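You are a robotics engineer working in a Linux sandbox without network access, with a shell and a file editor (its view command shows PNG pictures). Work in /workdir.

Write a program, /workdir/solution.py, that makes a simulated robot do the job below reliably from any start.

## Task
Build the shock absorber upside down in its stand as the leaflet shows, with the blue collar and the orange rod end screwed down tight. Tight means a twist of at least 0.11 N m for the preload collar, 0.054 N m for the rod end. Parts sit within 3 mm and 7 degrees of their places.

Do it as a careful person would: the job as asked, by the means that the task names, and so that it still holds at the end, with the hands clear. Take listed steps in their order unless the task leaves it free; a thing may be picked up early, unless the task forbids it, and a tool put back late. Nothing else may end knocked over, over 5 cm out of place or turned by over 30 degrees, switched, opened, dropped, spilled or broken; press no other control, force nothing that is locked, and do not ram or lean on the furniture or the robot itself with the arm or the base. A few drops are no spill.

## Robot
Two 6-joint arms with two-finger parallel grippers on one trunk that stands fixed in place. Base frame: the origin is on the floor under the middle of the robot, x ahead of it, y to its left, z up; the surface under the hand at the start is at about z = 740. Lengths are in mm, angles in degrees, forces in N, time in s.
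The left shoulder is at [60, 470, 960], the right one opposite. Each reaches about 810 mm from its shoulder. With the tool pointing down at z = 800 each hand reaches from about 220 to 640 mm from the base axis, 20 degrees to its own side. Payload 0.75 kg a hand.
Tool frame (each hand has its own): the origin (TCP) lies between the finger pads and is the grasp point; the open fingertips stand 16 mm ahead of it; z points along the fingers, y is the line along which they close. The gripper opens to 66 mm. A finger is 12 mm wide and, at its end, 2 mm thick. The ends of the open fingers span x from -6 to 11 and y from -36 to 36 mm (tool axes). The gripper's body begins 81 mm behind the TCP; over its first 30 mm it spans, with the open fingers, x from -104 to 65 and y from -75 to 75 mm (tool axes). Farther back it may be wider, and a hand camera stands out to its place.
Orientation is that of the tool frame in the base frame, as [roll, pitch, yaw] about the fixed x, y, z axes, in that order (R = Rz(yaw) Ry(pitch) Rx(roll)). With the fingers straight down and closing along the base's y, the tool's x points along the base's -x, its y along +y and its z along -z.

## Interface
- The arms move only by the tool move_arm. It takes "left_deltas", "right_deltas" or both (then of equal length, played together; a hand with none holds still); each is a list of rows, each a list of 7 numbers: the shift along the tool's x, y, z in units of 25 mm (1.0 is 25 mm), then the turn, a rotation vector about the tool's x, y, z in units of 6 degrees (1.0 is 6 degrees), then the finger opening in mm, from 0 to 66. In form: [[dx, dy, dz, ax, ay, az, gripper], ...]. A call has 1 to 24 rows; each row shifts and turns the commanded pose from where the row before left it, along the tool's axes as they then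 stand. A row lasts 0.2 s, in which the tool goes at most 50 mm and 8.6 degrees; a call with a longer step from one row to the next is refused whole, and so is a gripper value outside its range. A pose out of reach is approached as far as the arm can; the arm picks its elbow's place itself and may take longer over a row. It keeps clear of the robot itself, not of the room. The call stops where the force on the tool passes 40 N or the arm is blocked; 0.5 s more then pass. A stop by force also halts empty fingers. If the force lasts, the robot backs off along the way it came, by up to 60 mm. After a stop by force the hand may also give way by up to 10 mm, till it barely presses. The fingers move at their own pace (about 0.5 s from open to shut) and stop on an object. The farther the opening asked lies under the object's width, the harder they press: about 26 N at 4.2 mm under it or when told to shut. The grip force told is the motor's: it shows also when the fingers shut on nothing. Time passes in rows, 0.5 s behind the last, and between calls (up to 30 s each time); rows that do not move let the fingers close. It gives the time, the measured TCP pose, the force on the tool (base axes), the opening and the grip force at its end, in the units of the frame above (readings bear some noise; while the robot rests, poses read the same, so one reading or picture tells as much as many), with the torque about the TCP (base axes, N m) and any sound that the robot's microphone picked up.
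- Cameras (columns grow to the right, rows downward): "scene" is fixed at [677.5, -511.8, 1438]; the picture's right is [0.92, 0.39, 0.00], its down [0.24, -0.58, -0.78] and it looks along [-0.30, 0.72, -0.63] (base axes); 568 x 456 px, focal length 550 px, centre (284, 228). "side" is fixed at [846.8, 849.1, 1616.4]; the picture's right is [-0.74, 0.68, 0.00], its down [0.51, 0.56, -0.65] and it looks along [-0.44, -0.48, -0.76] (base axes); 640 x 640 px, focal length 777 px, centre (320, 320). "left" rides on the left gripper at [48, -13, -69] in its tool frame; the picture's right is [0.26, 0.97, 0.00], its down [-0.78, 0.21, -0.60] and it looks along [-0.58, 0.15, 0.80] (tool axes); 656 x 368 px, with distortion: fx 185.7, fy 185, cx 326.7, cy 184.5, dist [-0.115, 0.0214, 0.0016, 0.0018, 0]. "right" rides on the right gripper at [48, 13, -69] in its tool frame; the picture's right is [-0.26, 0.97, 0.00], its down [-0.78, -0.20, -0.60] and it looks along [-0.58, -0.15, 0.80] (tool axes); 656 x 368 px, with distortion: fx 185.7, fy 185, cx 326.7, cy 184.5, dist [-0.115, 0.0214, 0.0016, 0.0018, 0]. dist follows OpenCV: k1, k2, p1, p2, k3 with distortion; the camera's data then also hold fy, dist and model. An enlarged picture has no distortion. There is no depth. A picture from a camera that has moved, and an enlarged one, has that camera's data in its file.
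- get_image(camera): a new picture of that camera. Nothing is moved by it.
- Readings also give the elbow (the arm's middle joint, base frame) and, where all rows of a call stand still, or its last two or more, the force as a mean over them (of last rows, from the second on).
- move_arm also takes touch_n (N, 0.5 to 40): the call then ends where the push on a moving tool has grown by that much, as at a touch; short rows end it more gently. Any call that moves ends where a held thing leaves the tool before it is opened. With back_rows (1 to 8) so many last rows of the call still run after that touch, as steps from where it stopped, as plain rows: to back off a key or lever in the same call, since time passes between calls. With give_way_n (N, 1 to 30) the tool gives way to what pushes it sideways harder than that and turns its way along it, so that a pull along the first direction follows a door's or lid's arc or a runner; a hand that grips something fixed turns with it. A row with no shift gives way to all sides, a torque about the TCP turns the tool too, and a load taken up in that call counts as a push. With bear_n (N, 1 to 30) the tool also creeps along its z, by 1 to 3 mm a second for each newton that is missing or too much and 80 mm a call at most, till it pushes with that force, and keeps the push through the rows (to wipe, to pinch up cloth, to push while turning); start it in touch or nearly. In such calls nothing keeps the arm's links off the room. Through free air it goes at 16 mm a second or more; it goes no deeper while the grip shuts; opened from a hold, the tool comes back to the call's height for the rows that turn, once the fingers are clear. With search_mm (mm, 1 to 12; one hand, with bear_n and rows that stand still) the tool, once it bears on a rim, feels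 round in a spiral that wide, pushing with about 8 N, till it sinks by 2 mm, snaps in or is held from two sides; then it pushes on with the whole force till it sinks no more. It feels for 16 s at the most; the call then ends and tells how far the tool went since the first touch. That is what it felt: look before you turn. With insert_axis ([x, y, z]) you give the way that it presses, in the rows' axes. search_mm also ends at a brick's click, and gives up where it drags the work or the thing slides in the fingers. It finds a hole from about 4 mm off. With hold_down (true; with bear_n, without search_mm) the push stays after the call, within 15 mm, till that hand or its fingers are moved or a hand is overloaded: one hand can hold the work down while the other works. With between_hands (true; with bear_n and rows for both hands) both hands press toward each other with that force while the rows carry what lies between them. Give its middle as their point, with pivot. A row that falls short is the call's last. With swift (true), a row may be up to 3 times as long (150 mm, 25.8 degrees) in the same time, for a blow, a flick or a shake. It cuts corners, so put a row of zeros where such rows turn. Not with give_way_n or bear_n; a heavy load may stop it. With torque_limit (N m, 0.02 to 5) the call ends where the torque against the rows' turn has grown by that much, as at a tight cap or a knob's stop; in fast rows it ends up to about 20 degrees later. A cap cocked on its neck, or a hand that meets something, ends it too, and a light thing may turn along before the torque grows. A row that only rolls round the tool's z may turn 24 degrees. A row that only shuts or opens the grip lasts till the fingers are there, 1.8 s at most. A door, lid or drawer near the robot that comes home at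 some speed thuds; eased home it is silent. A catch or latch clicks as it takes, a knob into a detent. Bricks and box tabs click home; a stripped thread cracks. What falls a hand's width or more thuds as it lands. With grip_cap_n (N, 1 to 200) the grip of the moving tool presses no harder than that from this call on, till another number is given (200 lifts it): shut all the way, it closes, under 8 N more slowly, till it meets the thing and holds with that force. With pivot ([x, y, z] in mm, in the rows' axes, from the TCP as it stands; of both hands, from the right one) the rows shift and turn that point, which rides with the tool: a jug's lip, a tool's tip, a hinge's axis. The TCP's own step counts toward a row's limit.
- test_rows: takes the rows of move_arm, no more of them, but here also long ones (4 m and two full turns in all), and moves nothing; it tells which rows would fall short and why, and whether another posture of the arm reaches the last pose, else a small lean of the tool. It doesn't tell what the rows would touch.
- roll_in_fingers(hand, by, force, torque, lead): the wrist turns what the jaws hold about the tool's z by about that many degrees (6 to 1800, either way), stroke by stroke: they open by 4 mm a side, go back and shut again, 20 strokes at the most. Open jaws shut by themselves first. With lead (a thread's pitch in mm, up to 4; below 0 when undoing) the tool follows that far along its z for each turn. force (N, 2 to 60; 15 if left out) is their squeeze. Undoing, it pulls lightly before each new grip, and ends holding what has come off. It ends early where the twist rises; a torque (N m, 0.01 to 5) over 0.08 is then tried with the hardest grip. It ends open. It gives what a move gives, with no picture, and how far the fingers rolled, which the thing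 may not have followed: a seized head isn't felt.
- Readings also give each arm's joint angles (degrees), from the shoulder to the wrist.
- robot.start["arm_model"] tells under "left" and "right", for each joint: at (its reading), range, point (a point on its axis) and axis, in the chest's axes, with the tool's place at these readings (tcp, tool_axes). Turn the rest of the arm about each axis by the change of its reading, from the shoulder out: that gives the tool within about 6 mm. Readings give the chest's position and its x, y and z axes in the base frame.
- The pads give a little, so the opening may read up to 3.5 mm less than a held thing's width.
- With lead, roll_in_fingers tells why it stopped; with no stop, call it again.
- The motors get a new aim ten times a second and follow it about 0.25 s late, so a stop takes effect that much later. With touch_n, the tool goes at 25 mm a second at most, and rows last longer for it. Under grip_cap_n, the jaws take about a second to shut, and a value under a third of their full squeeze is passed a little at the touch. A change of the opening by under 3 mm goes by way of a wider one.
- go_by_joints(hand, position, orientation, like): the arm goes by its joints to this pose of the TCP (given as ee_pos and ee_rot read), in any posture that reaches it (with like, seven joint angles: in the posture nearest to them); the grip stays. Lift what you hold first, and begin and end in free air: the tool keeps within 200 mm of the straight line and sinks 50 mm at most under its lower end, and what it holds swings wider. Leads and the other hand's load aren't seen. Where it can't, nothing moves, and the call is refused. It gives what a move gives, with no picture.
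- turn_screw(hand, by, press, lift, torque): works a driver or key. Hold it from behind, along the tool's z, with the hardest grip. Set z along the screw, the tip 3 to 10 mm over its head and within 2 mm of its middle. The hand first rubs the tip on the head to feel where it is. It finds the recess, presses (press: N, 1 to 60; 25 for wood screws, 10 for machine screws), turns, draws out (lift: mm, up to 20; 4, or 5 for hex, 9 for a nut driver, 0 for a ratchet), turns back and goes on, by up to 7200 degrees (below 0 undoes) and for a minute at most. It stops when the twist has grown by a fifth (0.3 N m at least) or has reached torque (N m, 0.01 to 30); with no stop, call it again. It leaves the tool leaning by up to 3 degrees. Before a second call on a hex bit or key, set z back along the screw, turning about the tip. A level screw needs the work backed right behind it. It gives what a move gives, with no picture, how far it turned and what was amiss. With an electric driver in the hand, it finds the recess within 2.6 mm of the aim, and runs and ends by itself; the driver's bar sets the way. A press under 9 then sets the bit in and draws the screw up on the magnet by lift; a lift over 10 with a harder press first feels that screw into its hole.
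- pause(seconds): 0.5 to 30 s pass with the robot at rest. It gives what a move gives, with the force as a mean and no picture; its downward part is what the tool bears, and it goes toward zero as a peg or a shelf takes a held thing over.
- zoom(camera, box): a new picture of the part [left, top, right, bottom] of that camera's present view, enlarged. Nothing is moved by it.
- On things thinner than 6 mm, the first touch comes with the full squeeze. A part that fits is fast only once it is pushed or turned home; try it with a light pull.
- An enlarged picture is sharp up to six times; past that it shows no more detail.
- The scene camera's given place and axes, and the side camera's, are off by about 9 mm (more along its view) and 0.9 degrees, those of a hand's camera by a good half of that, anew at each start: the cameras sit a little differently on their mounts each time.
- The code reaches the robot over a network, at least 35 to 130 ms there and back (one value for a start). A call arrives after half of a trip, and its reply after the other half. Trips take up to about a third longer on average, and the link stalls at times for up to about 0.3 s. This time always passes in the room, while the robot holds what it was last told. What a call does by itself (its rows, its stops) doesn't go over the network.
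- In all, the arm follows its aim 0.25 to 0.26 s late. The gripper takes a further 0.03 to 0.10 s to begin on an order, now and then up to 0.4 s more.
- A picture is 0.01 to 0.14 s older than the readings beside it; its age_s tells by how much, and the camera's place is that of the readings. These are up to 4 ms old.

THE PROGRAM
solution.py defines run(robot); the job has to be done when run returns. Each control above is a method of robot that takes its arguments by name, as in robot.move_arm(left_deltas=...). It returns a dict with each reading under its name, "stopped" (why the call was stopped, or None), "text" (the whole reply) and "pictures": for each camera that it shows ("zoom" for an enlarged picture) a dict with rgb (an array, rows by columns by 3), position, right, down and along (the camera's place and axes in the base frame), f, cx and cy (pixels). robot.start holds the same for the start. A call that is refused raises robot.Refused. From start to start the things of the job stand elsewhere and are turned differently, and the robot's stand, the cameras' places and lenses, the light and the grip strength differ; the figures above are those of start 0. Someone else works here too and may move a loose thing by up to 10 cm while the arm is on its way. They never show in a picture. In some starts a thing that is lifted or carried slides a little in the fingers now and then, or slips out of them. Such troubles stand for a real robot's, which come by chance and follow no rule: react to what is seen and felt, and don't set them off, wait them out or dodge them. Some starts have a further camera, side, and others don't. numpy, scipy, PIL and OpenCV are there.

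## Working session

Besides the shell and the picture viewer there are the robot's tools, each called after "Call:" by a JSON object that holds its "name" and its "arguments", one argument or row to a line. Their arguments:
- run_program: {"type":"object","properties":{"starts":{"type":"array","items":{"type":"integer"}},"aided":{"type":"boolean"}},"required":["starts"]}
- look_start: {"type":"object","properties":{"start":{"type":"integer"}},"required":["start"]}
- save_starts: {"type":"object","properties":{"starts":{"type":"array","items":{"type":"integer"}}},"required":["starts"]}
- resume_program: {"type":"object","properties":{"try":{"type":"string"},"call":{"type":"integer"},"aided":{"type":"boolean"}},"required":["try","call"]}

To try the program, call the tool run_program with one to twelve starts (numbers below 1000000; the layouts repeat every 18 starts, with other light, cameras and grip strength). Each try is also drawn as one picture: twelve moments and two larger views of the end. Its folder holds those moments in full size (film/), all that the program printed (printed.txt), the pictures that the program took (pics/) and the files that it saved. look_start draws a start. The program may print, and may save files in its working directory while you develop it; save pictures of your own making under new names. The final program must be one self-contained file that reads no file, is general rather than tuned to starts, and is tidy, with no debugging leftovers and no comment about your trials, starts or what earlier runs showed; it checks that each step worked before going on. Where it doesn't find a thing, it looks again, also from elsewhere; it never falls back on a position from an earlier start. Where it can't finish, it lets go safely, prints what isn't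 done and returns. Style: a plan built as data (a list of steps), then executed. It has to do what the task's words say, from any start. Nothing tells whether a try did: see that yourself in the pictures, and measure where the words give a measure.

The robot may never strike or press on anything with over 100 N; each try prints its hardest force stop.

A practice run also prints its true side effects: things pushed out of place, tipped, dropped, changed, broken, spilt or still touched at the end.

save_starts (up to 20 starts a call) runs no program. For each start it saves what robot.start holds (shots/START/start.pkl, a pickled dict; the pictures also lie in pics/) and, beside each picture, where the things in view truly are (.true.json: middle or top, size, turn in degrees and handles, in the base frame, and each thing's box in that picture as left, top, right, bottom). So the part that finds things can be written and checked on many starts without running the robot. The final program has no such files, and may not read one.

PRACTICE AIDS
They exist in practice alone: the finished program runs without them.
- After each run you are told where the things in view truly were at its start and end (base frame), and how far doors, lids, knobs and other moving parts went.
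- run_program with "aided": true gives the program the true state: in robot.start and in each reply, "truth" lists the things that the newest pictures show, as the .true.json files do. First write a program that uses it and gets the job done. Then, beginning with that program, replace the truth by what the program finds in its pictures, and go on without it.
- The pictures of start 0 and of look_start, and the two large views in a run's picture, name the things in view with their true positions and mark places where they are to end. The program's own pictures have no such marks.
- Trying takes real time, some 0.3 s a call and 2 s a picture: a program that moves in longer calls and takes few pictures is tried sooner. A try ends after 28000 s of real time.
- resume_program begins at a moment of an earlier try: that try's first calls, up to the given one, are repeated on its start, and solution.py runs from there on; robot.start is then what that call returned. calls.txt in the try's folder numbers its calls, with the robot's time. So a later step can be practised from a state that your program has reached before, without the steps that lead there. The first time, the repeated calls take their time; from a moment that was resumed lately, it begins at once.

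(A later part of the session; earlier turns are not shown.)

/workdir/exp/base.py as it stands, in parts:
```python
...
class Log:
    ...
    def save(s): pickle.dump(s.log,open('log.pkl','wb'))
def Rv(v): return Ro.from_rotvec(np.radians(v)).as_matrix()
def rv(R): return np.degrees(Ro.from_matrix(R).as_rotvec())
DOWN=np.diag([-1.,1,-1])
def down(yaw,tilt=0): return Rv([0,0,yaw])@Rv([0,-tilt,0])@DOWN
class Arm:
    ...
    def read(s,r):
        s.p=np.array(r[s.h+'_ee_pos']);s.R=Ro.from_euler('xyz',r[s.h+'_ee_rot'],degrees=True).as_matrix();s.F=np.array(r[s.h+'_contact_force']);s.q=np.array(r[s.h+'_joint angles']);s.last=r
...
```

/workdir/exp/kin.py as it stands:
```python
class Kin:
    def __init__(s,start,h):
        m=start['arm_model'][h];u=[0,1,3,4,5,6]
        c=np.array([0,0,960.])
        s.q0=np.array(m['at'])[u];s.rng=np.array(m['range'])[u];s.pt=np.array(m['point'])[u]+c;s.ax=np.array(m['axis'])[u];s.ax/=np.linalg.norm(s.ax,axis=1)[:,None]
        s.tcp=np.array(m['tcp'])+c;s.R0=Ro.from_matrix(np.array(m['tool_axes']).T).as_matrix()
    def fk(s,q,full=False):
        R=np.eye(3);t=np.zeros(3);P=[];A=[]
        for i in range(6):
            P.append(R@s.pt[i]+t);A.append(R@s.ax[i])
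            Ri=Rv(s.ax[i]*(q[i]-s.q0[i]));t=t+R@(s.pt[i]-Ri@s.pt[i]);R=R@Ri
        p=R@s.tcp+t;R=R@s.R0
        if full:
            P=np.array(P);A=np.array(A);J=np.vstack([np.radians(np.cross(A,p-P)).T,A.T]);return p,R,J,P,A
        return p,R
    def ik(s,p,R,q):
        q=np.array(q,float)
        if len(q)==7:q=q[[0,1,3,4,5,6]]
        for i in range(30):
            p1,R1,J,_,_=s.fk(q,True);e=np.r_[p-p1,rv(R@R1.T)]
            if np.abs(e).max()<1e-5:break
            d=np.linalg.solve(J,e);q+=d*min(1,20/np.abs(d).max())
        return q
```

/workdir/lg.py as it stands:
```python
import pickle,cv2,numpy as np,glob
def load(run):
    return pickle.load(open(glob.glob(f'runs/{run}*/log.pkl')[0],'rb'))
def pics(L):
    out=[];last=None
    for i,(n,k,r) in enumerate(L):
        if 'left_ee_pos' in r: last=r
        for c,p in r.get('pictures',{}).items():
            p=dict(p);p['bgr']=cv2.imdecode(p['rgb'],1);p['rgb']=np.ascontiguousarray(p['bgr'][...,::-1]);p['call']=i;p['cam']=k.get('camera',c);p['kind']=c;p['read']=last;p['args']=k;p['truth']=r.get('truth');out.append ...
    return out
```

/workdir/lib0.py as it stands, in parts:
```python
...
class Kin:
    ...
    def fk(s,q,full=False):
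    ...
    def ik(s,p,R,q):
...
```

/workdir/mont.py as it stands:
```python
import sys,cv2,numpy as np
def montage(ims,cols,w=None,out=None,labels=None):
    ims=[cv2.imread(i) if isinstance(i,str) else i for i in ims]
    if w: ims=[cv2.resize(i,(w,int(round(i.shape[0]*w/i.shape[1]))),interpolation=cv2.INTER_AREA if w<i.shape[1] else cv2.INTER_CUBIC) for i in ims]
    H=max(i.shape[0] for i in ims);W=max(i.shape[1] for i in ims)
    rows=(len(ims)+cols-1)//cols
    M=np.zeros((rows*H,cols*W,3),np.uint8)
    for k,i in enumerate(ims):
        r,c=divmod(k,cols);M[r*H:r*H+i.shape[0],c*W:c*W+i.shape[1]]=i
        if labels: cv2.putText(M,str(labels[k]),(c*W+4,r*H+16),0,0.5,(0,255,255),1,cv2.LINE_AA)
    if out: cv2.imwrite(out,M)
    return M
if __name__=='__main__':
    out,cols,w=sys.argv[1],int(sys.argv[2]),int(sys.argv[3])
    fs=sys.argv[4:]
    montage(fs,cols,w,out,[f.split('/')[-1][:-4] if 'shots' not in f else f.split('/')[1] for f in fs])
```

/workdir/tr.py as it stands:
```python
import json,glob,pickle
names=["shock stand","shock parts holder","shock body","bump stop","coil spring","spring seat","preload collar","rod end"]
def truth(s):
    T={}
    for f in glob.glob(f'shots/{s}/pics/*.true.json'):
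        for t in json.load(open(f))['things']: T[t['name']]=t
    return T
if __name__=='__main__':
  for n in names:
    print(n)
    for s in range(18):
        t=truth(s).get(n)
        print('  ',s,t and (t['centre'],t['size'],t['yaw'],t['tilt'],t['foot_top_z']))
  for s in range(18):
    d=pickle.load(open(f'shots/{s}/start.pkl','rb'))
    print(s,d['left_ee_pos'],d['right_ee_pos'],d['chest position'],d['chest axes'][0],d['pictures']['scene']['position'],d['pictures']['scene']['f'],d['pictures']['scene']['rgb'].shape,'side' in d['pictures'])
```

View /workdir/v/a.jpg

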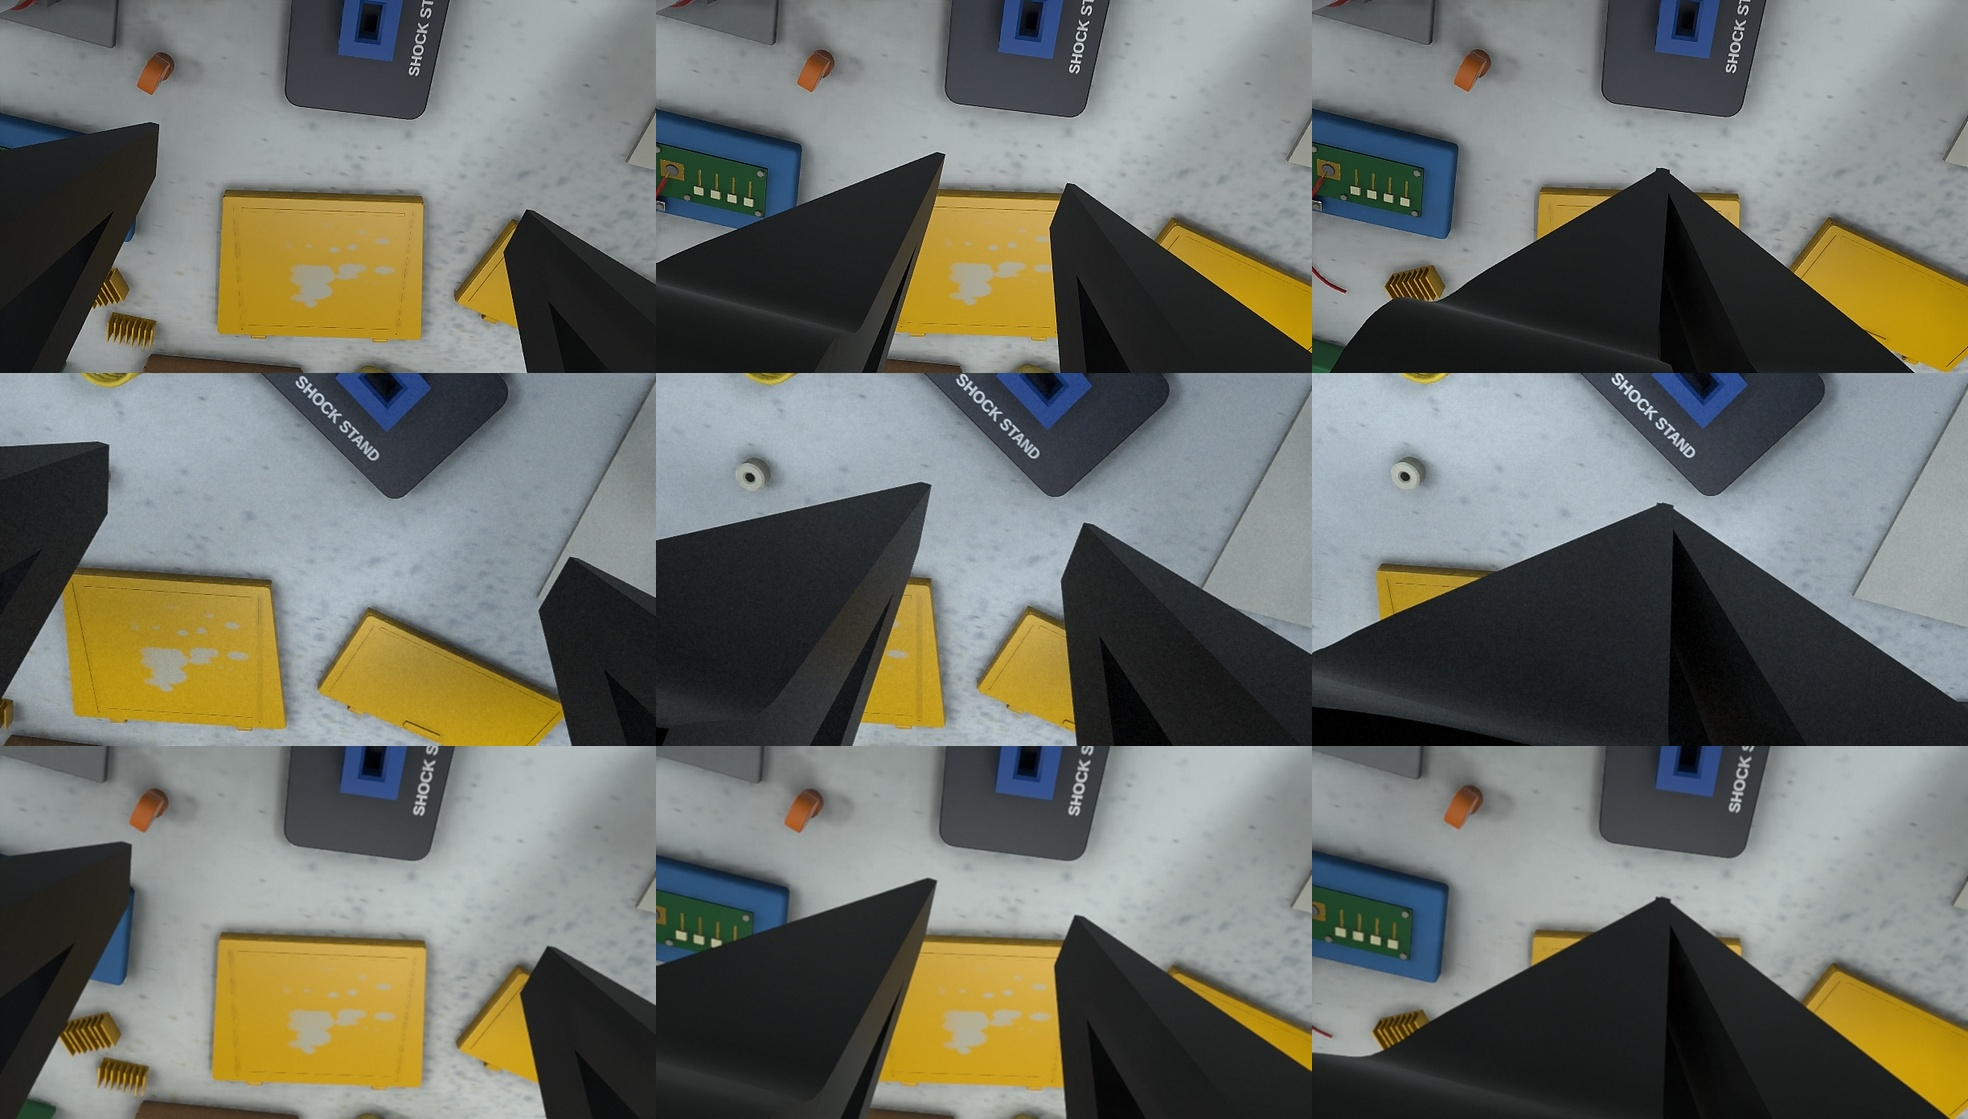

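```bash
cd /workdir; cat > sfm.py <<'E'
from lib0 import *
from lg import *
import sys
from scipy.optimize import least_squares
from scipy.sparse import lil_matrix
def camR(p): return Ro.from_matrix(np.c_[p['right'],p['down'],p['along']]).as_matrix()
def sfm(P):
    sift=cv2.SIFT_create(2500,contrastThreshold=0.012);F=[]
    for p in P:
        g=cv2.cvtColor(p['bgr'],cv2.COLOR_BGR2GRAY)
        k,d=sift.detectAndCompute(g,None);uv=np.array([a.pt for a in k])-0.25+0.5
        F.append(((uv-[p['cx'],p['cy']])/p['f'],d))
    par={}
    def find(a):
        while par.setdefault(a,a)!=a: par[a]=par[par[a]];a=par[a]
        return a
    bf=cv2.BFMatcher()
    def tab(i,x):
        d=np.c_[x,np.ones(len(x))]@camR(P[i]).T;return P[i]['position']+d*((745-P[i]['position'][2])/d[:,2])[:,None]
    for i in range(len(P)):
        for j in range(i):
            m=np.array([(a.queryIdx,a.trainIdx) for a,b in bf.knnMatch(F[i][1],F[j][1],2) if a.distance<0.7*b.distance])
            if len(m)<20:continue
            m=m[np.linalg.norm(tab(i,F[i][0][m[:,0]])-tab(j,F[j][0][m[:,1]]),axis=1)<60]
            if len(m)<20:continue
            E,ok=cv2.findEssentialMat(F[i][0][m[:,0]],F[j][0][m[:,1]],np.eye(3),cv2.RANSAC,.999,1/P[i]['f'])
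            H,ok2=cv2.findHomography(F[i][0][m[:,0]],F[j][0][m[:,1]],cv2.RANSAC,25/P[i]['f'])
            ok=(ok&ok2).ravel()>0
            if ok.sum()<18:continue
            for a,b in m[ok]: par[find((i,a))]=find((j,b))
    T={}
    for a in list(par):T.setdefault(find(a),[]).append(a)
    T=[t for t in T.values() if len(t)>=4 and len({a[0] for a in t})==len(t)]
    vi=np.array([a[0] for t in T for a in t]);pi=np.array([k for k,t in enumerate(T) for a in t]);ob=np.array([F[a[0]][0][a[1]] for t in T for a in t])
    X=np.array([np.mean([tab(a[0],F[a[0]][0][a[1]][None])[0] for a in t],0) for t in T])
    Rs=np.array([camR(p) for p in P]);Cs=np.array([p['position'] for p in P]);n=len(P);f=P[0]['f'];X0=X.copy();C0=Cs.copy()
    for it in range(60):
        d=X[pi]-Cs[vi];c=np.einsum('nji,nj->ni',Rs[vi],d);r=(c[:,:2]/c[:,2:]-ob)*f
        e=np.linalg.norm(r,axis=1);s=max(.5,30*.8**it);w=1/np.sqrt(1+(e/s)**2)
        Jp=np.zeros((len(r),2,3));Jp[:,0,0]=Jp[:,1,1]=1/c[:,2];Jp[:,:,2]=-c[:,:2]/c[:,2:]**2;Jp*=f*w[:,None,None]
        JX=np.einsum('nak,njk->naj',Jp,Rs[vi]);JC=np.concatenate([-JX,np.cross(JX,d[:,None,:])],2);r=r*w[:,None]
        U=np.zeros((n,6,6));V=np.tile(np.eye(3)*1e-4,(len(X),1,1));W=np.zeros((n,len(X),6,3));gc=np.zeros((n,6));gx=np.zeros((len(X),3))
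        np.add.at(U,vi,np.einsum('nai,naj->nij',JC,JC));np.add.at(V,pi,np.einsum('nai,naj->nij',JX,JX));W[vi,pi]=np.einsum('nai,naj->nij',JC,JX)
        np.add.at(gc,vi,np.einsum('nai,na->ni',JC,r));np.add.at(gx,pi,np.einsum('nai,na->ni',JX,r))
        wz=.5*.7**it+1e-4;V[:,2,2]+=wz;gx[:,2]+=wz*(X[:,2]-745)
        Vi=np.linalg.inv(V);Wm=W.transpose(0,2,1,3).reshape(6*n,-1,3);Y=np.einsum('apk,pkl->apl',Wm,Vi).reshape(6*n,-1);Wm=Wm.reshape(6*n,-1)
        from scipy.linalg import block_diag
        S=block_diag(*U)-Y@Wm.T+np.diag(np.tile([.01]*3+[100]*3,n));dc=-np.linalg.solve(S,gc.ravel()-Y@gx.ravel())
        X-=np.einsum('pij,pj->pi',Vi,gx+(Wm.T@dc).reshape(-1,3));dc=dc.reshape(n,6);Cs+=dc[:,:3];Rs=Ro.from_rotvec(dc[:,3:]).as_matrix()@Rs
    print('tracks',len(X),'med err',np.median(e),np.bincount(vi))
    good=np.sqrt(np.trace(Vi,axis1=1,axis2=2))<2;Xg=X[good];best=None;rng=np.random.default_rng(0)
    for i in range(2000):
        a=Xg[rng.choice(len(Xg),3,False)];nn=np.cross(a[1]-a[0],a[2]-a[0]);nn/=np.linalg.norm(nn)+1e-9;ok=np.abs((Xg-a[0])@nn)<.4
        if abs(nn[2])>.9 and (best is None or ok.sum()>best.sum()):best=ok
    m=Xg[best].mean(0);nn=np.linalg.svd(Xg[best]-m)[2][2];nn*=np.sign(nn[2]);A=Ro.align_vectors([[0,0,1]],[nn])[0].as_matrix();m2=np.r_[m[:2],740]
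    print('plane',best.sum(),len(Xg))
    return A@Rs,(Cs-m)@A.T+m2,(X-m)@A.T+m2
if __name__=='__main__':
  for run in sys.argv[1:]:
    L=pickle.load(open(f'runs/{run}/log.pkl','rb'))
    P=[p for p in pics(L) if p['kind']=='zoom'][10:]
    Rs,Cs,X=sfm(P);pickle.dump((Rs,Cs,X),open(f'runs/{run}/sfm.pkl','wb'))
E
time python3 sfm.py 005_start12 005_start3 005_start30
```

```text
tracks 168 med err 0.1538800499820059 [66 54  0 85 50 37 55 83 74 55 45 36 32 40 83 45 13 47 52 87 75 37  4  2 64 80]
plane 79 152
tracks 143 med err 0.19636657490107345 [42 54  0 64 65 50 62 74 32 35 39 40 48 47 75 25  0 18 41 80 41 14  0  0 31 81]
plane 63 116
tracks 231 med err 0.1630473031405844 [ 87  61   0  97  87  67  69 111  86  88  87  81  55  78 107  79  44  92  74 118  97  47   6   1  78 112]
plane 106 209
real	0m9.684s
user	0m12.096s
sys	0m0.629s
```

```bash
cd /workdir; cat > an1.py <<'E'
from sfm import *
for run in sys.argv[1:]:
    L=pickle.load(open(f'runs/{run}/log.pkl','rb'));K=Kin(L[0][2],'left')
    P=[p for p in pics(L) if p['kind']=='zoom'][10:]
    Rs,Cs,X=pickle.load(open(f'runs/{run}/sfm.pkl','rb'))
    idx=[i for i in range(26) if i not in (2,16,22,23)]
    Q=[];
    for i in idx:
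        r=P[i]['read'];Q.append(K.ik(np.array(r['left_ee_pos']),Ro.from_euler('xyz',r['left_ee_rot'],degrees=True).as_matrix(),r['left_joint angles']))
    FK=[K.fk(q) for q in Q]
    off=np.array([np.r_[R.T@(P[i]['position']-p),rv(R.T@camR(P[i]))] for i,(p,R) in zip(idx,FK)])
    print(run,'mount',off.mean(0),off.std(0));m=off.mean(0)
    def res(x,mode):
        out=[]
        for i,q in zip(idx,Q):
            q=q.copy()
            if mode>=1: q[1:5]+=x[11:15]
            if mode>=2:
                p,R,J,Pn,A=K.fk(q,True)
                c=p-R[:,2]*110
                q[1:5]+=x[15:19]*np.array([A[j]@np.cross(c-Pn[j],[0,0,-1]) for j in (1,2,3,4)])/300
            p,R=K.fk(q)
            C=p+R@(m[:3]+x[:3]);Rc=R@Rv(x[3:6])@Rv(m[3:])
            G=Rv([0,0,x[6]]);c0=np.array([*Cs[0,:2],740]);Ct=G@(Cs[i]-c0)*(1+x[7]/100)+c0+x[8:11]
            out.append(np.r_[Ct-C,rv(G@Rs[i]@Rc.T)*3])
        return np.array(out)
    for mode in (0,1,2):
        s=least_squares(lambda x:np.r_[res(x,mode).ravel(),x*.02,x[10]*10],np.zeros(19));r=res(s.x,mode);r[:,3:]/=3
        print(mode,s.x,'rms',r.std(0))
    if run==sys.argv[1]:print(np.c_[idx,r])
E
python3 an1.py 005_start12 005_start3 005_start30
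```

```text
005_start12 mount [ 47.82 -12.89 -69.61 -31.17 -23.94  72.4 ] [0.32 0.43 0.32 0.11 0.08 0.06]
0 [  5.88  -1.33  -3.82   1.61   1.69   0.88  -0.82 110.46  -2.37   1.6    0.     0.     0.     0.     0.     0.     0.     0.     0.  ] rms [0.7  0.95 1.61 1.06 0.82 0.45]
1 [  6.35  -1.82  -4.69   0.75   0.12   0.73   0.14 112.55  -7.87  -1.56   0.     0.07  -0.02   2.41   1.37   0.     0.     0.     0.  ] rms [0.45 0.43 0.31 0.09 0.15 0.05]
2 [  6.32  -1.84  -5.51   0.74   0.12   0.7    0.17 112.62  -7.69  -1.73   0.     0.65  -0.22   2.42   1.25  -0.29   0.21   0.24  -2.92] rms [0.46 0.41 0.28 0.09 0.13 0.05]
[[ 0.   -0.56  0.21 -0.39  0.01 -0.09  0.02]
 [ 1.   -0.08 -0.71 -0.18  0.03  0.02 -0.01]
 [ 3.   -0.22 -0.52  0.59  0.06 -0.04  0.  ]
 [ 4.    0.42  0.26  0.1  -0.01  0.16  0.02]
 [ 5.    0.61  0.75  0.17 -0.23  0.13  0.  ]
 [ 6.    0.28  0.03  0.01 -0.03  0.02  0.03]
 [ 7.   -0.56 -0.25 -0.03  0.02 -0.13 -0.03]
 [ 8.   -0.41  0.24  0.13  0.06  0.02 -0.07]
 [ 9.    0.45 -0.37 -0.16  0.1  -0.02 -0.1 ]
 [10.    0.28  0.37  0.06 -0.07  0.02  0.01]
 [11.    0.25 -0.1  -0.   -0.04  0.06 -0.03]
 [12.   -0.36 -0.35 -0.05  0.02 -0.09 -0.04]
 [13.    0.12  0.07  0.19  0.05  0.24 -0.04]
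 [14.   -0.2  -0.23  0.01  0.03 -0.02  0.08]
 [15.    0.24  0.44 -0.43  0.14 -0.23 -0.06]
 [17.   -0.15 -0.81  0.31 -0.16  0.2   0.15]
 [18.    1.1  -0.47 -0.14 -0.16  0.26 -0.04]
 [19.   -0.98  0.57 -0.66  0.06 -0.21 -0.02]
 [20.   -0.37  0.21  0.21  0.03 -0.08  0.07]
 [21.    0.34  0.53  0.41 -0.06 -0.09  0.05]
 [24.   -0.37  0.08  0.03  0.08 -0.17  0.02]
 [25.    0.19  0.04 -0.42  0.01  0.01  0.  ]]
005_start3 mount [ 47.53 -12.59 -69.64 -31.15 -23.86  72.5 ] [0.27 0.4  0.21 0.09 0.1  0.05]
0 [-12.18   5.    41.32  -0.96   9.06   5.29  -5.45  92.99   1.13  -4.57   0.05   0.     0.     0.     0.     0.     0.     0.     0.  ] rms [4.03 6.47 5.94 3.74 5.37 0.76]
1 [-10.09   3.39 -17.34   0.63   0.74   3.65  -0.9  105.17 -27.77   4.52  -0.08   3.71   5.51   7.02   1.47   0.     0.     0.     0.  ] rms [4.27 4.22 3.5  1.57 0.57 0.46]
2 [-10.16   5.55   1.29   0.49   0.44   5.98  -3.12  97.81 -44.98  24.19  -0.05 -12.07  11.94   7.46   0.44   7.92  -0.87  19.84 -43.17] rms [3.05 3.69 1.81 0.94 0.85 0.59]
005_start30 mount [ 47.8  -12.82 -69.56 -31.17 -23.96  72.39] [0.26 0.37 0.36 0.08 0.09 0.06]
0 [ -2.51  -2.26  36.25  -7.51   2.26  -1.64   1.74 358.    -5.88   3.04   0.07   0.     0.     0.     0.     0.     0.     0.     0.  ] rms [2.76 5.61 6.95 3.79 4.46 0.79]
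1 [ -1.9   -6.41   1.95  -0.21  -0.52  -6.06   3.5  369.92 -12.32  25.14   0.01   2.96   1.68  -7.46   4.66   0.     0.     0.     0.  ] rms [2.04 4.29 3.2  0.9  0.74 0.98]
2 [ -3.34  -6.26   0.55  -0.07  -0.41  -6.32   3.87 360.2   -1.92  18.51  -0.02  10.63 -18.34  -7.26   5.53  -2.87  16.88  -6.49  26.41] rms [1.34 4.48 3.16 0.45 0.55 0.94]
```

```bash
cd /workdir; python3 - <<'E'
s=open('sfm.py').read()
s=s.replace("dc=-np.linalg.solve(S,gc.ravel()-Y@gx.ravel())","wp=50*.7**it+.02;S+=np.diag(np.tile([wp]*3+[0]*3,n));gc[:,:3]+=wp*(Cs-C0);dc=-np.linalg.solve(S,gc.ravel()-Y@gx.ravel())")
s=s.replace("len(t)>=4 and len({a[0] for a in t})==len(t)]","len(t)>=3]\n    def uniq(t):\n        o={}\n        for a in t:o.setdefault(a[0],[]).append(a)\n        return [v[0] for v in o.values() if np.ptp([F[a[0]][0][a[1]] for a in v],axis=0).max()<1e-3]\n    T=[u for u in map(uniq,T) if len(u)>=3]").replace("contrastThreshold=0.012","contrastThreshold=0.008")
open('sfm.py','w').write(s)
s=open('an1.py').read()
s=s.replace("np.zeros(19))","np.zeros(19),loss='soft_l1')").replace("r.std(0)","np.median(abs(r),0)*1.48").replace("if run==sys.argv[1]:print(np.c_[idx,r])","")
open('an1.py','w').write(s)
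E
python3 sfm.py 005_start12 005_start3 005_start30; python3 an1.py 005_start12 005_start3 005_start30
```

```text
tracks 348 med err 0.17845817987626508 [108  82  25 134  88  51  84 138 105  85  85  69  38  87 136  77  39  79  82 137 118  65  11   6 110 124]
plane 87 171
tracks 258 med err 0.19084186096330075 [ 77  77   0  92  98  67  90 114  60  64  65  58  64  80 120  47   0  32  64 128  58  27   0   0  38 118]
plane 82 124
tracks 469 med err 0.173789595449583 [152 100  28 179 152 104 124 187 137 148 145 126  90 133 188 137  88 152 122 186 168  87  13   2 124 177]
plane 117 256
005_start12 mount [ 47.82 -12.89 -69.61 -31.17 -23.94  72.4 ] [0.32 0.43 0.32 0.11 0.08 0.06]
0 [ 5.44 -2.18 -4.86  1.52  2.42  0.17 -0.2   3.51 -0.07 -2.69 -0.    0.    0.    0.    0.    0.    0.    0.    0.  ] rms [0.52 0.45 0.96 0.85 0.34 0.19]
1 [ 5.92 -1.92 -4.2   0.73  0.23  0.65  0.1   4.11 -5.69 -4.76  0.   -0.03  0.08  2.26  1.37  0.    0.    0.    0.  ] rms [0.35 0.26 0.16 0.04 0.09 0.04]
2 [ 5.85 -1.89 -4.5   0.73  0.22  0.66  0.08  4.03 -5.58 -4.78  0.    0.36 -0.35  2.27  1.29 -0.21  0.48  0.79 -2.01] rms [0.4  0.28 0.16 0.07 0.11 0.04]
005_start3 mount [ 47.53 -12.59 -69.64 -31.15 -23.86  72.5 ] [0.27 0.4  0.21 0.09 0.1  0.05]
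0 [-5.11  2.27 21.82  1.23  5.28  1.97 -2.89 -7.29 -4.39 -2.5   0.01  0.    0.    0.    0.    0.    0.    0.    0.  ] rms [0.66 0.97 0.91 1.16 0.54 0.35]
1 [ -5.26   0.98   8.43   0.43  -0.16   0.52   0.69  -6.55 -14.73 -10.52  -0.     1.91   0.06   5.27   0.86   0.     0.     0.     0.  ] rms [0.81 0.68 0.38 0.29 0.19 0.13]
2 [ -4.43   0.98   9.     0.41  -0.18   0.8    0.41  -4.98 -17.22  -8.74  -0.    -0.24   4.15   5.47   0.98   0.94  -4.16   8.46  -3.58] rms [0.61 0.86 0.43 0.22 0.23 0.13]
005_start30 mount [ 47.8  -12.82 -69.56 -31.17 -23.96  72.39] [0.26 0.37 0.36 0.08 0.09 0.06]
0 [ -0.92  -0.06  17.67   6.84   1.46   0.31  -0.64  -2.98   4.15 -19.84   0.01   0.     0.     0.     0.     0.     0.     0.     0.  ] rms [0.61 0.83 3.85 0.35 0.32 0.41]
1 [  0.71   1.78  17.13   0.3   -0.46   3.18  -0.85  -1.2   -2.25 -36.81   0.01   0.05   0.14   7.15  -2.41   0.     0.     0.     0.  ] rms [0.41 0.66 0.32 0.18 0.15 0.26]
2 [  0.5    1.42  16.18   0.29  -0.46   2.75  -0.35  -1.23  -3.32 -36.27   0.     1.73   0.99   7.52  -2.92  -1.18  -0.23  10.81 -14.17] rms [0.37 0.61 0.31 0.14 0.11 0.23]
```

```bash
cd /workdir; python3 - <<'E'
from lg import *
from mont import montage
P=[p for p in pics(pickle.load(open(f'runs/005_start12/log.pkl','rb'))) if p['kind']=='zoom'][10:]
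Q=[p for p in pics(pickle.load(open(f'runs/005_start30/log.pkl','rb'))) if p['kind']=='zoom'][10:]
montage([P[i]['bgr'] for i in (1,2,10,16)]+[Q[i]['bgr'] for i in (1,16)],3,656,'v/a.jpg')
E
```

```text
(no output)
```

View /workdir/v/a.jpg

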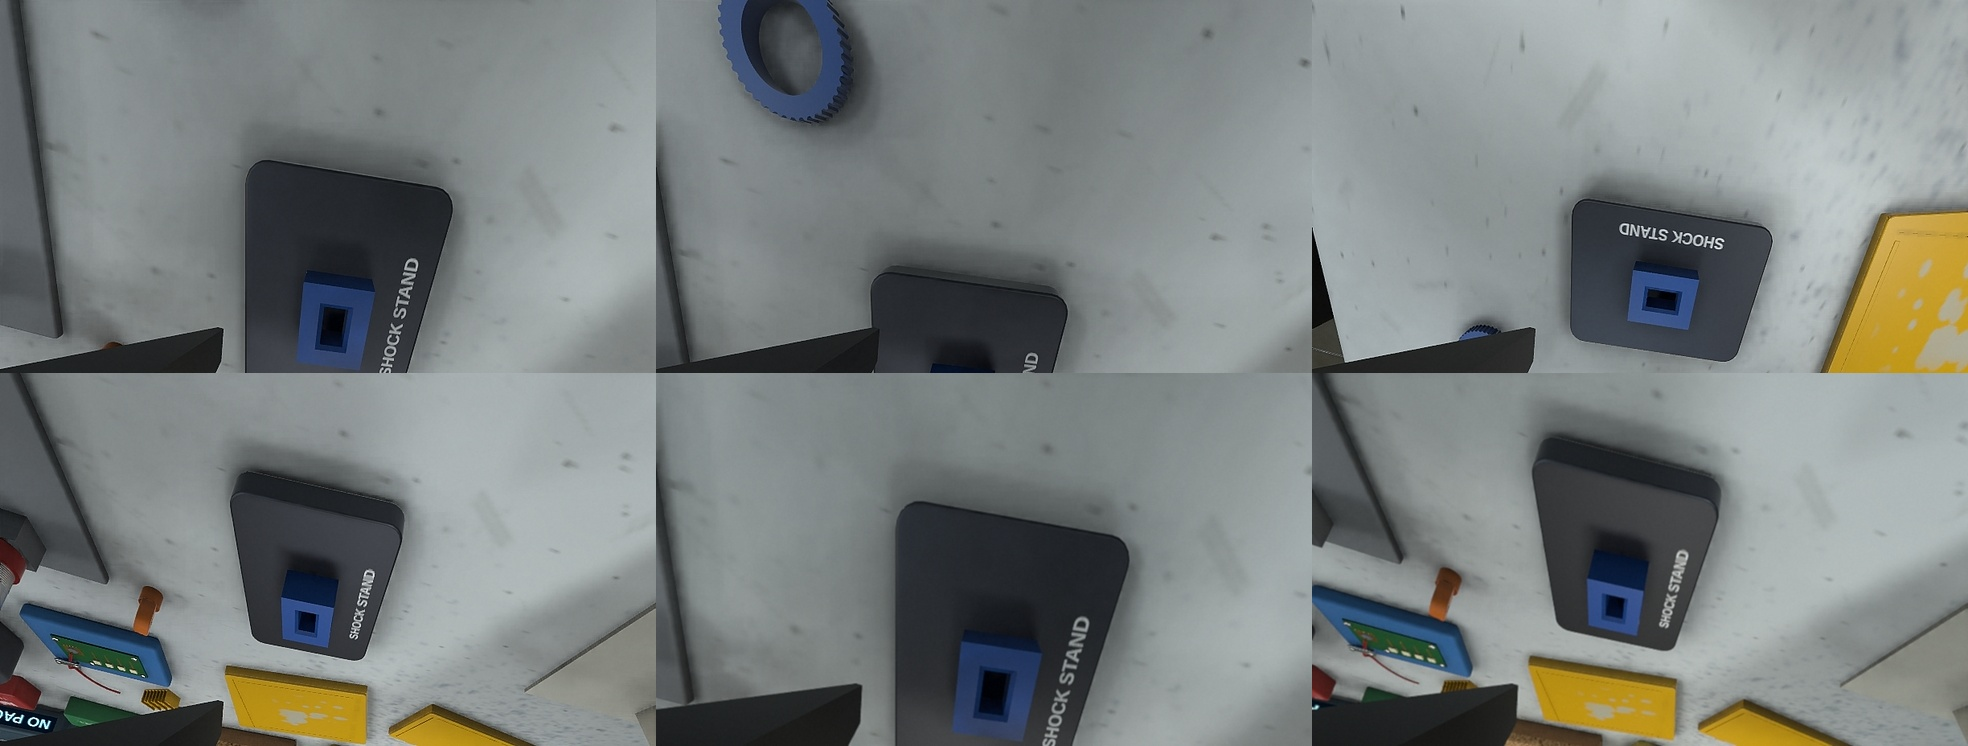

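```bash
cd /workdir; cat > fit0.py <<'E'
from lib0 import *
from lg import *
from scipy.ndimage import map_coordinates
from scipy.optimize import least_squares
def camR(p): return Ro.from_matrix(np.c_[p['right'],p['down'],p['along']]).as_matrix()
def proj(p,R,C,X):
    c=(X-C)@R;return c[...,:2]/c[...,2:]*p['f']+[p['cx']-.5,p['cy']-.5]
def rrect(a,b,r,z,n=6):
    t=np.linspace(0,np.pi/2,n) if r else np.array([0.]);o=[]
    for k,(sx,sy) in enumerate([(1,1),(-1,1),(-1,-1),(1,-1)]):
        o.append(np.c_[sx*(a/2-r)+r*np.cos(t+k*np.pi/2),sy*(b/2-r)+r*np.sin(t+k*np.pi/2),np.full(len(t),z)])
    return np.vstack(o)
def hull_samples(uv,step=4):
    h=cv2.convexHull(uv.astype(np.float32),returnPoints=False).ravel();a,b=h,np.roll(h,-1)
    d=uv[b]-uv[a];l=np.linalg.norm(d,axis=1)+1e-9;cum=np.r_[0,np.cumsum(l)];s=np.arange(step/2,cum[-1],step)
    k=np.searchsorted(cum,s)-1;t=(s-cum[k])/l[k];n=np.c_[d[k,1],-d[k,0]]/l[k,None]
    return a[k],b[k],t,n
def search(ch,uv,n,rng):
    s=np.arange(-rng-1,rng+1.01,.5);q=uv[:,None]+s[None,:,None]*n[:,None]
    v=map_coordinates(ch,[q[...,1],q[...,0]],order=1,mode='nearest');g=v[:,:-2]-v[:,2:];s=s[1:-1]
    k=np.argmax(g[:,1:-1],1)+1;i=np.arange(len(k));a,b,c=g[i,k-1],g[i,k],g[i,k+1]
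    off=s[k]+.25*np.clip((a-c)/(a-2*b+c-1e-9),-1,1)
    H,W=ch.shape;ok=(q.min(1)>1).all(1)&(q[...,0].max(1)<W-2)&(q[...,1].max(1)<H-2)
    return uv+off[:,None]*n,b*ok
E
cat > an2.py <<'E'
from fit0 import *
from mont import montage
import sys
def solids(D):
    return [np.vstack([rrect(96,72,D[0],0),rrect(96,72,D[0],D[1])]),np.vstack([rrect(D[2],D[3],0,D[6]),rrect(D[2],D[3],0,30)]),rrect(D[4],D[5],0,30)]
D=np.array([8,11.5,30,24,17,11,12.])
for run in sys.argv[1:]:
    L=pickle.load(open(f'runs/{run}/log.pkl','rb'));P=[p for p in pics(L) if p['kind']=='zoom'][10:]
    T=[t for t in L[0][2]['truth'] if t['name']=='shock stand'][0];W=lambda X:X@Rv([0,0,T['yaw']]).T+[*T['centre'][:2],740]
    V=[]
    for i,p in enumerate(P):
        im=cv2.GaussianBlur(p['rgb'].astype(np.float32),(0,0),.8);im/=np.median(im.reshape(-1,3),0);p['ch']=[-im.mean(2),im[...,2]-im[...,0],-im[...,2]]
        m=((im[...,2]>1.8*im[...,0])&(im[...,2]>1.45*im[...,1])&(im[...,2]>.4)).astype(np.uint8);n,lab,st,ce=cv2.connectedComponentsWithStats(m)
        R,C=camR(p),p['position'].copy();u=proj(p,R,C,W(np.array([0,0,30.])))
        ks=[k for k in range(1,n) if st[k,4]>300]
        if not ks or i==2:continue
        k=min(ks,key=lambda k:np.linalg.norm(ce[k]-u));d=R@np.r_[(ce[k]-[p['cx'],p['cy']])/p['f'],1];S=W(np.array([0,0,30.]));C=S-d/np.linalg.norm(d)*(np.linalg.norm(S-C)-8)
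        V.append([i,p,R,C])
    for it,rng in enumerate([25,20,15,10,6,4,3,3,2,2]):
        obs=[]
        for v in V:
            i,p,R,C=v;o=[]
            for j,S in enumerate(solids(D)):
                uv=proj(p,R,C,W(S));a,b,t,n=hull_samples(uv);X=W(S[a]*(1-t[:,None])+S[b]*t[:,None]);e,g=search(p['ch'][j],proj(p,R,C,X),n,rng if j<2 else min(rng,2));ok=g>[.05,.015,.02][j]
                o.append((a[ok],b[ok],t[ok,None],n[ok],e[ok]))
            def res(x,D,p=p,R=R,C=C,o=o): return np.concatenate([((proj(p,Rv(x[3:])@R,C+x[:3],W(S[a]*(1-t)+S[b]*t))-e)*n).sum(1) for S,(a,b,t,n,e) in zip(solids(D),o)])
            s=least_squares(lambda x:np.r_[res(x,D),x*.1],np.zeros(6),loss='soft_l1',f_scale=rng/6,max_nfev=15);v[2]=Rv(s.x[3:])@R;v[3]=C+s.x[:3]
            r=res(s.x,D);w=1/np.sqrt(1+(r/.5)**2);J=np.array([(res(s.x+d[:6],D+d[6:])-r)/1e-3 for d in np.eye(13)*1e-3]).T*w[:,None]
            Qm=np.linalg.qr(J[:,:6])[0];obs.append((J[:,6:]-Qm@(Qm.T@J[:,6:]),r*w,np.median(abs(r))))
        if it>3: D=D-np.linalg.lstsq(np.vstack([o[0] for o in obs]),np.concatenate([o[1] for o in obs]),rcond=None)[0]
    print(run,D,np.array([o[2] for o in obs]))
    out=[]
    for (i,p,R,C),o in zip(V,obs):
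        if o[2]<.4: out.append((i,R,C))
    pickle.dump(out,open(f'runs/{run}/pnp.pkl','wb'))
E
time python3 an2.py 005_start12 005_start3 005_start30
cat > an3.py <<'E'
from fit0 import *
import sys
for run in sys.argv[1:]:
    L=pickle.load(open(f'runs/{run}/log.pkl','rb'));K=Kin(L[0][2],'left')
    P=[p for p in pics(L) if p['kind']=='zoom'][10:];V=pickle.load(open(f'runs/{run}/pnp.pkl','rb'))
    Q=[]
    for i,_,_ in V:
        r=P[i]['read'];Q.append(K.ik(np.array(r['left_ee_pos']),Ro.from_euler('xyz',r['left_ee_rot'],degrees=True).as_matrix(),r['left_joint angles']))
    FK=[K.fk(q) for q in Q]
    m=np.array([np.r_[R.T@(P[v[0]]['position']-p),rv(R.T@camR(P[v[0]]))] for v,(p,R) in zip(V,FK)]).mean(0)
    def res(x,mode):
        out=[]
        for (i,Rt,Ct),q in zip(V,Q):
            q=q.copy();p0,R0=K.fk(q);q[0:5]+=x[6:11];p,R=K.fk(q)
            if mode==1:p=p0+x[12:15]
            if mode==2:p=p+x[12:15]
            C=p+R@(m[:3]+x[:3]);Rc=R@Rv(x[3:6])@Rv(m[3:])
            S=np.array([t for t in L[0][2]['truth'] if t['name']=='shock stand'][0]['centre']);G=Rv([0,0,x[11]])
            out.append(np.r_[G@(Ct-S)+S-C+np.cross(np.radians(rv(G@Rt@Rc.T)),S-C)*.7,rv(G@Rt@Rc.T)*2])
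        return np.array(out)
    print(run)
    for mode in (0,1,2):
        s=least_squares(lambda x:np.r_[res(x,mode).ravel(),x*.02,x[11]*2],np.zeros(15),loss='soft_l1');r=res(s.x,mode);r[:,3:]/=2
        print(mode,s.x[:6],s.x[6:12],s.x[12:],'rms',np.median(abs(r),0)*1.48)
E
python3 an3.py 005_start12 005_start3 005_start30
```

```text
005_start12 [ 7.63 12.75 30.71 24.85 17.64 11.3  12.57] [0.11 0.1  0.14 0.11 0.43 0.12 0.1  0.14 0.5  0.51 0.55 0.29 0.51 0.12 0.21 0.19 0.21 0.17 0.11 0.13 0.31 0.11 1.22 0.36 0.12]
005_start3 [ 7.96 12.31 30.62 24.62 17.6  11.42 12.73] [0.11 0.12 0.12 0.12 0.13 0.12 0.14 0.31 0.33 0.12 0.11 0.08 0.12 0.13 0.12 0.34 0.12 0.11 0.12 0.11 0.9  0.66 1.35 0.16 0.12]
005_start30 [ 7.9  12.36 30.82 24.94 17.63 11.52 13.26] [0.09 0.07 0.08 0.11 0.25 0.1  0.11 0.11 0.34 0.46 0.46 0.11 0.45 0.08 0.28 0.2  0.3  0.13 0.08 0.12 0.21 0.11 1.63 0.31 0.09]
005_start12
0 [ 6.59 -1.91 -4.23  0.68  0.16  1.06] [-1.31  0.24 -0.42  2.45  1.5   0.57] [0. 0. 0.] rms [0.43 0.53 0.59 0.26 0.33 0.07]
1 [ 7.94 -1.54 -1.31  0.71 -0.11  1.1 ] [-1.07  0.08  0.08  2.6   1.42  0.37] [0.47 4.42 2.72] rms [0.54 0.5  0.81 0.28 0.3  0.09]
2 [ 6.57 -1.99 -4.19  0.76  0.15  0.75] [-0.44 -0.03 -0.05  2.38  1.46  0.  ] [ 5.52  4.72 -0.41] rms [0.4  0.5  0.72 0.28 0.31 0.07]
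005_start3
0 [-6.55  1.01 10.71  0.33  0.13  0.58] [-1.74 -0.33  0.86  4.22 -0.41  0.55] [0. 0. 0.] rms [0.4  0.29 0.26 0.12 0.42 0.08]
1 [-6.07  2.09 11.63  0.37  0.09  1.93] [-5.1   0.6   0.61  4.21 -0.96  2.58] [-0.95  2.43 -0.27] rms [0.38 0.45 0.33 0.16 0.37 0.07]
2 [-6.53  0.83 11.62  0.34  0.11  0.29] [-0.89 -0.41  1.21  4.21 -0.64  0.01] [6.03 3.79 1.88] rms [0.42 0.22 0.21 0.1  0.4  0.08]
005_start30
0 [-0.59 -0.85  5.24  0.22 -0.28  0.22] [-1.26  0.28 -0.48  2.37  1.57  0.59] [0. 0. 0.] rms [0.25 0.38 0.5  0.26 0.19 0.09]
1 [ 0.26 -0.23  9.47  0.26 -0.44  0.7 ] [-1.57  0.11  0.11  2.44  1.33  0.45] [-0.03  4.29  4.1 ] rms [0.32 0.51 0.39 0.31 0.14 0.09]
2 [-0.5  -1.02  6.36  0.26 -0.32 -0.1 ] [-0.36  0.19 -0.12  2.36  1.37  0.01] [5.57 5.39 2.03] rms [0.23 0.42 0.52 0.17 0.14 0.09]
real	0m21.918s
user	0m23.678s
sys	0m0.187s
```

```bash
cd /workdir
cat > exp/mot.py <<'E'
class Hand:
    def __init__(s,robot,h):
        s.r=robot;s.h=h;s.K=Kin(robot.start,h);s.off=np.zeros(6);s.g=66;s.read(robot.start);s.qc=s.q.copy()
        s.x=np.c_[np.zeros(6),[.18,.7,.47,.15,.2,.18]];s.P=np.tile(np.diag([.3**2,.1**2]),(6,1,1));s.dir=np.zeros(6)
    def read(s,r):
        s.last=r;s.F=np.array(r[s.h+'_contact_force']);s.gap=r[s.h+'_finger_gap']
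        s.q=s.K.ik(np.array(r[s.h+'_ee_pos']),Ro.from_euler('xyz',r[s.h+'_ee_rot'],degrees=True).as_matrix(),r[s.h+'_joint angles'])
    @property
    def pose(s): return s.K.fk(s.q+s.off)
    def sync(s,r):
        s.read(r);s.qc=s.q+s.x[:,0];s.P[:,0,0]+=1;s.dir[:]=0
    def send(s,QC,**k):
        rows=[];p,R=s.K.fk(s.qc)
        for q in QC:
            p1,R1=s.K.fk(q);rows.append([*map(float,R.T@(p1-p)/25),*map(float,rv(R.T@R1)/6),float(s.g)]);p,R=p1,R1
        for i in range(0,len(rows),24):
            r=s.r.move_arm(**{s.h+'_deltas':rows[i:i+24]},**k);s.read(r)
            if r['stopped']: print('STOP',r['stopped']);s.sync(r);return r
        s.qc=np.array(QC[-1]);r0=s.r.log[-1][2];r0['qc']=s.qc.copy();r0['q']=s.q.copy()
        return r
    def follow(s,Q,learn=True,**k):
        q0=s.q.copy();prev=q0.copy();QC=[];c=s.qc.copy();run=np.zeros(6);d=s.dir.copy()
        for q in Q:
            mv=abs(q-prev)>.03;nd=np.where(mv,np.sign(q-prev),d);run=np.where(nd==d,run,0)+abs(q-prev)*mv;d=nd
            c=np.where(mv,q+s.x[:,0]+d*s.x[:,1],c);prev=np.where(mv,q,prev);QC.append(c)
        r=s.send(QC,**k)
        if r['stopped']:return r
        s.dir=d;dist=abs(s.q-q0)[:5].max()
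        for j in range(6):
            s.P[j]+=np.diag([(.02+.01*dist)**2,(.005+.002*dist)**2])
            if learn and run[j]>0:
                H=np.array([1,d[j]]);n=.06 if abs(s.q[j]-q0[j])>.07 else .12
                Kg=s.P[j]@H/(H@s.P[j]@H+n*n);s.x[j]+=Kg*(s.qc[j]-s.q[j]-H@s.x[j]);s.P[j]-=np.outer(Kg,H@s.P[j])
        return r
    def line(s,p,R,step=30,n=None,**k):
        p0,R0=s.pose;w=rv(R@R0.T);p=np.array(p,float)
        n=n or max(1,int(np.ceil(max(np.linalg.norm(p-p0)/step,np.linalg.norm(w)/6))));q=s.q+s.off;Q=[]
        for t in np.arange(1,n+1)/n:
            q=s.K.ik(p0+t*(p-p0),Rv(w*t)@R0,q);Q.append(q-s.off)
        return s.follow(Q,**k)
    def go(s,p,R,tol=None,tries=8,**k):
        s.line(p,R,**k);E=[s.pose[0]-p]
        while tol and len(E)<tries and np.linalg.norm(E[-1]*[1,1,.5])>tol:
            s.line(p,R);E.append(s.pose[0]-p)
        print('go',np.array(p),'errs',np.linalg.norm(np.array(E)[:,:2],axis=1),E[-1],'F',s.F,'gap',s.gap)
    def grip(s,g,**k):
        s.g=g;r=s.send([s.qc],**k);print('grip',g,s.gap,r[s.h+'_grasp_force'],s.F);return r
def extra(r): return [l for l in r['text'].split('\n') if not l.startswith(('left_','right_','chest','time_s','left joints','right joints'))]
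def peek(robot,X,half=70,cam='scene',names=()):
    p=robot.start['pictures'][cam];d=np.array(X)-p['position'];z=d@p['along'];u=p['cx']+p['f']*(d@p['right'])/z;v=p['cy']+p['f']*(d@p['down'])/z;h=half*p['f']/z
    r=robot.zoom(camera=cam,box=[int(u-h),int(v-h),int(u+h),int(v+h)])
    for t in r.get('truth',[]):
        if t['name'] in names: print('   T',len(robot.log)-1,t['name'],t['centre'],t['yaw'],t['tilt'])
    return {t['name']:t for t in r.get('truth',[])}
def run(robot):
    robot=Log(robot)
    try: main(robot)
    finally: robot.save()
E
cat > exp/e3.py <<'E'
def main(robot):
    L=Hand(robot,'left');L.off=np.array([-1.26,.28,-.48,2.37,1.57,0]);Rr=Hand(robot,'right')
    Rr.go([250,-350,1050],down(0))
    N=('shock body','shock stand','preload collar')
    S=np.array([455,183,0.]);B=np.array([478,29,0.]);Z=np.array([0,0,1.])
    R=Rv([0,0,-46])@Rv([0,-12,0])@Rv([0,0,40])@DOWN
    L.go(B+Z*900,R);peek(robot,B+Z*900);peek(robot,B+Z*900,cam='side') if 'side' in robot.start['pictures'] else 0
    L.g=40;L.go(B+Z*808,R,tol=.4,step=10);L.grip(0);peek(robot,B+Z*800,names=N)
    L.go(B+Z*850,R,step=4);peek(robot,B+Z*830,names=N)
    R=Rv([0,0,-81])@R
    L.go(S+Z*850,R);L.go(S+Z*836,R,tol=.4,step=4);peek(robot,S+Z*800,names=N)
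    for z in (832,828,824,820,816,812,808):
        L.go(S+Z*z,R,step=2,learn=False);print(extra(L.last))
    peek(robot,S+Z*800,names=N)
    r=robot.move_arm(left_deltas=[[0,0,0,0,0,0,0]]*8,bear_n=10);L.sync(r);print(extra(r),L.pose[0],L.F)
    peek(robot,S+Z*800,names=N)
    L.grip(40);L.go(S+Z*920,R,step=10);peek(robot,S+Z*800,names=N)
    C=np.array([362,112,0.]);R=down(-40);L.g=50
    L.go(C+Z*920,R);L.go(C+Z*780,R);L.go(C+Z*757.5,R,tol=.5,step=5);L.grip(0);peek(robot,C+Z*760,40,names=N)
    L.go(C+Z*910,R);L.go(S+Z*910,R,tol=.5);peek(robot,S+Z*870,names=N);robot.zoom(camera='left',box=[227,80,427,192])
    L.go(S+Z*850,R,tol=.5,step=5);robot.zoom(camera='left',box=[227,80,427,192])
    for z in (840,830,820,812,806,802,798):
        L.go(S+Z*z,R,step=3,learn=False);print(extra(L.last))
    peek(robot,S+Z*800,names=N);robot.zoom(camera='left',box=[227,80,427,192])
E
cat exp/base.py exp/kin.py exp/mot.py exp/e3.py > solution.py
cat > show.py <<'E'
import sys
from lg import *
from mont import montage
run=sorted(glob.glob(f'runs/{sys.argv[1]}*/log.pkl'))[-1] if not sys.argv[1].endswith('/') else f'runs/{sys.argv[1]}log.pkl'
P=[p for p in pics(pickle.load(open(run,'rb'))) if p['call']>0]
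cols,w=int(sys.argv[2]),int(sys.argv[3])
if len(sys.argv)>4: P=eval('P['+sys.argv[4]+']') if ':' in sys.argv[4] else [p for p in P if p['call'] in eval('['+sys.argv[4]+']')]
print(run,len(P))
montage([p['bgr'] for p in P],cols,w,'v/a.jpg',[f"{p['call']} {p['cam']}" for p in P])
E
```

```text
(no output)
```

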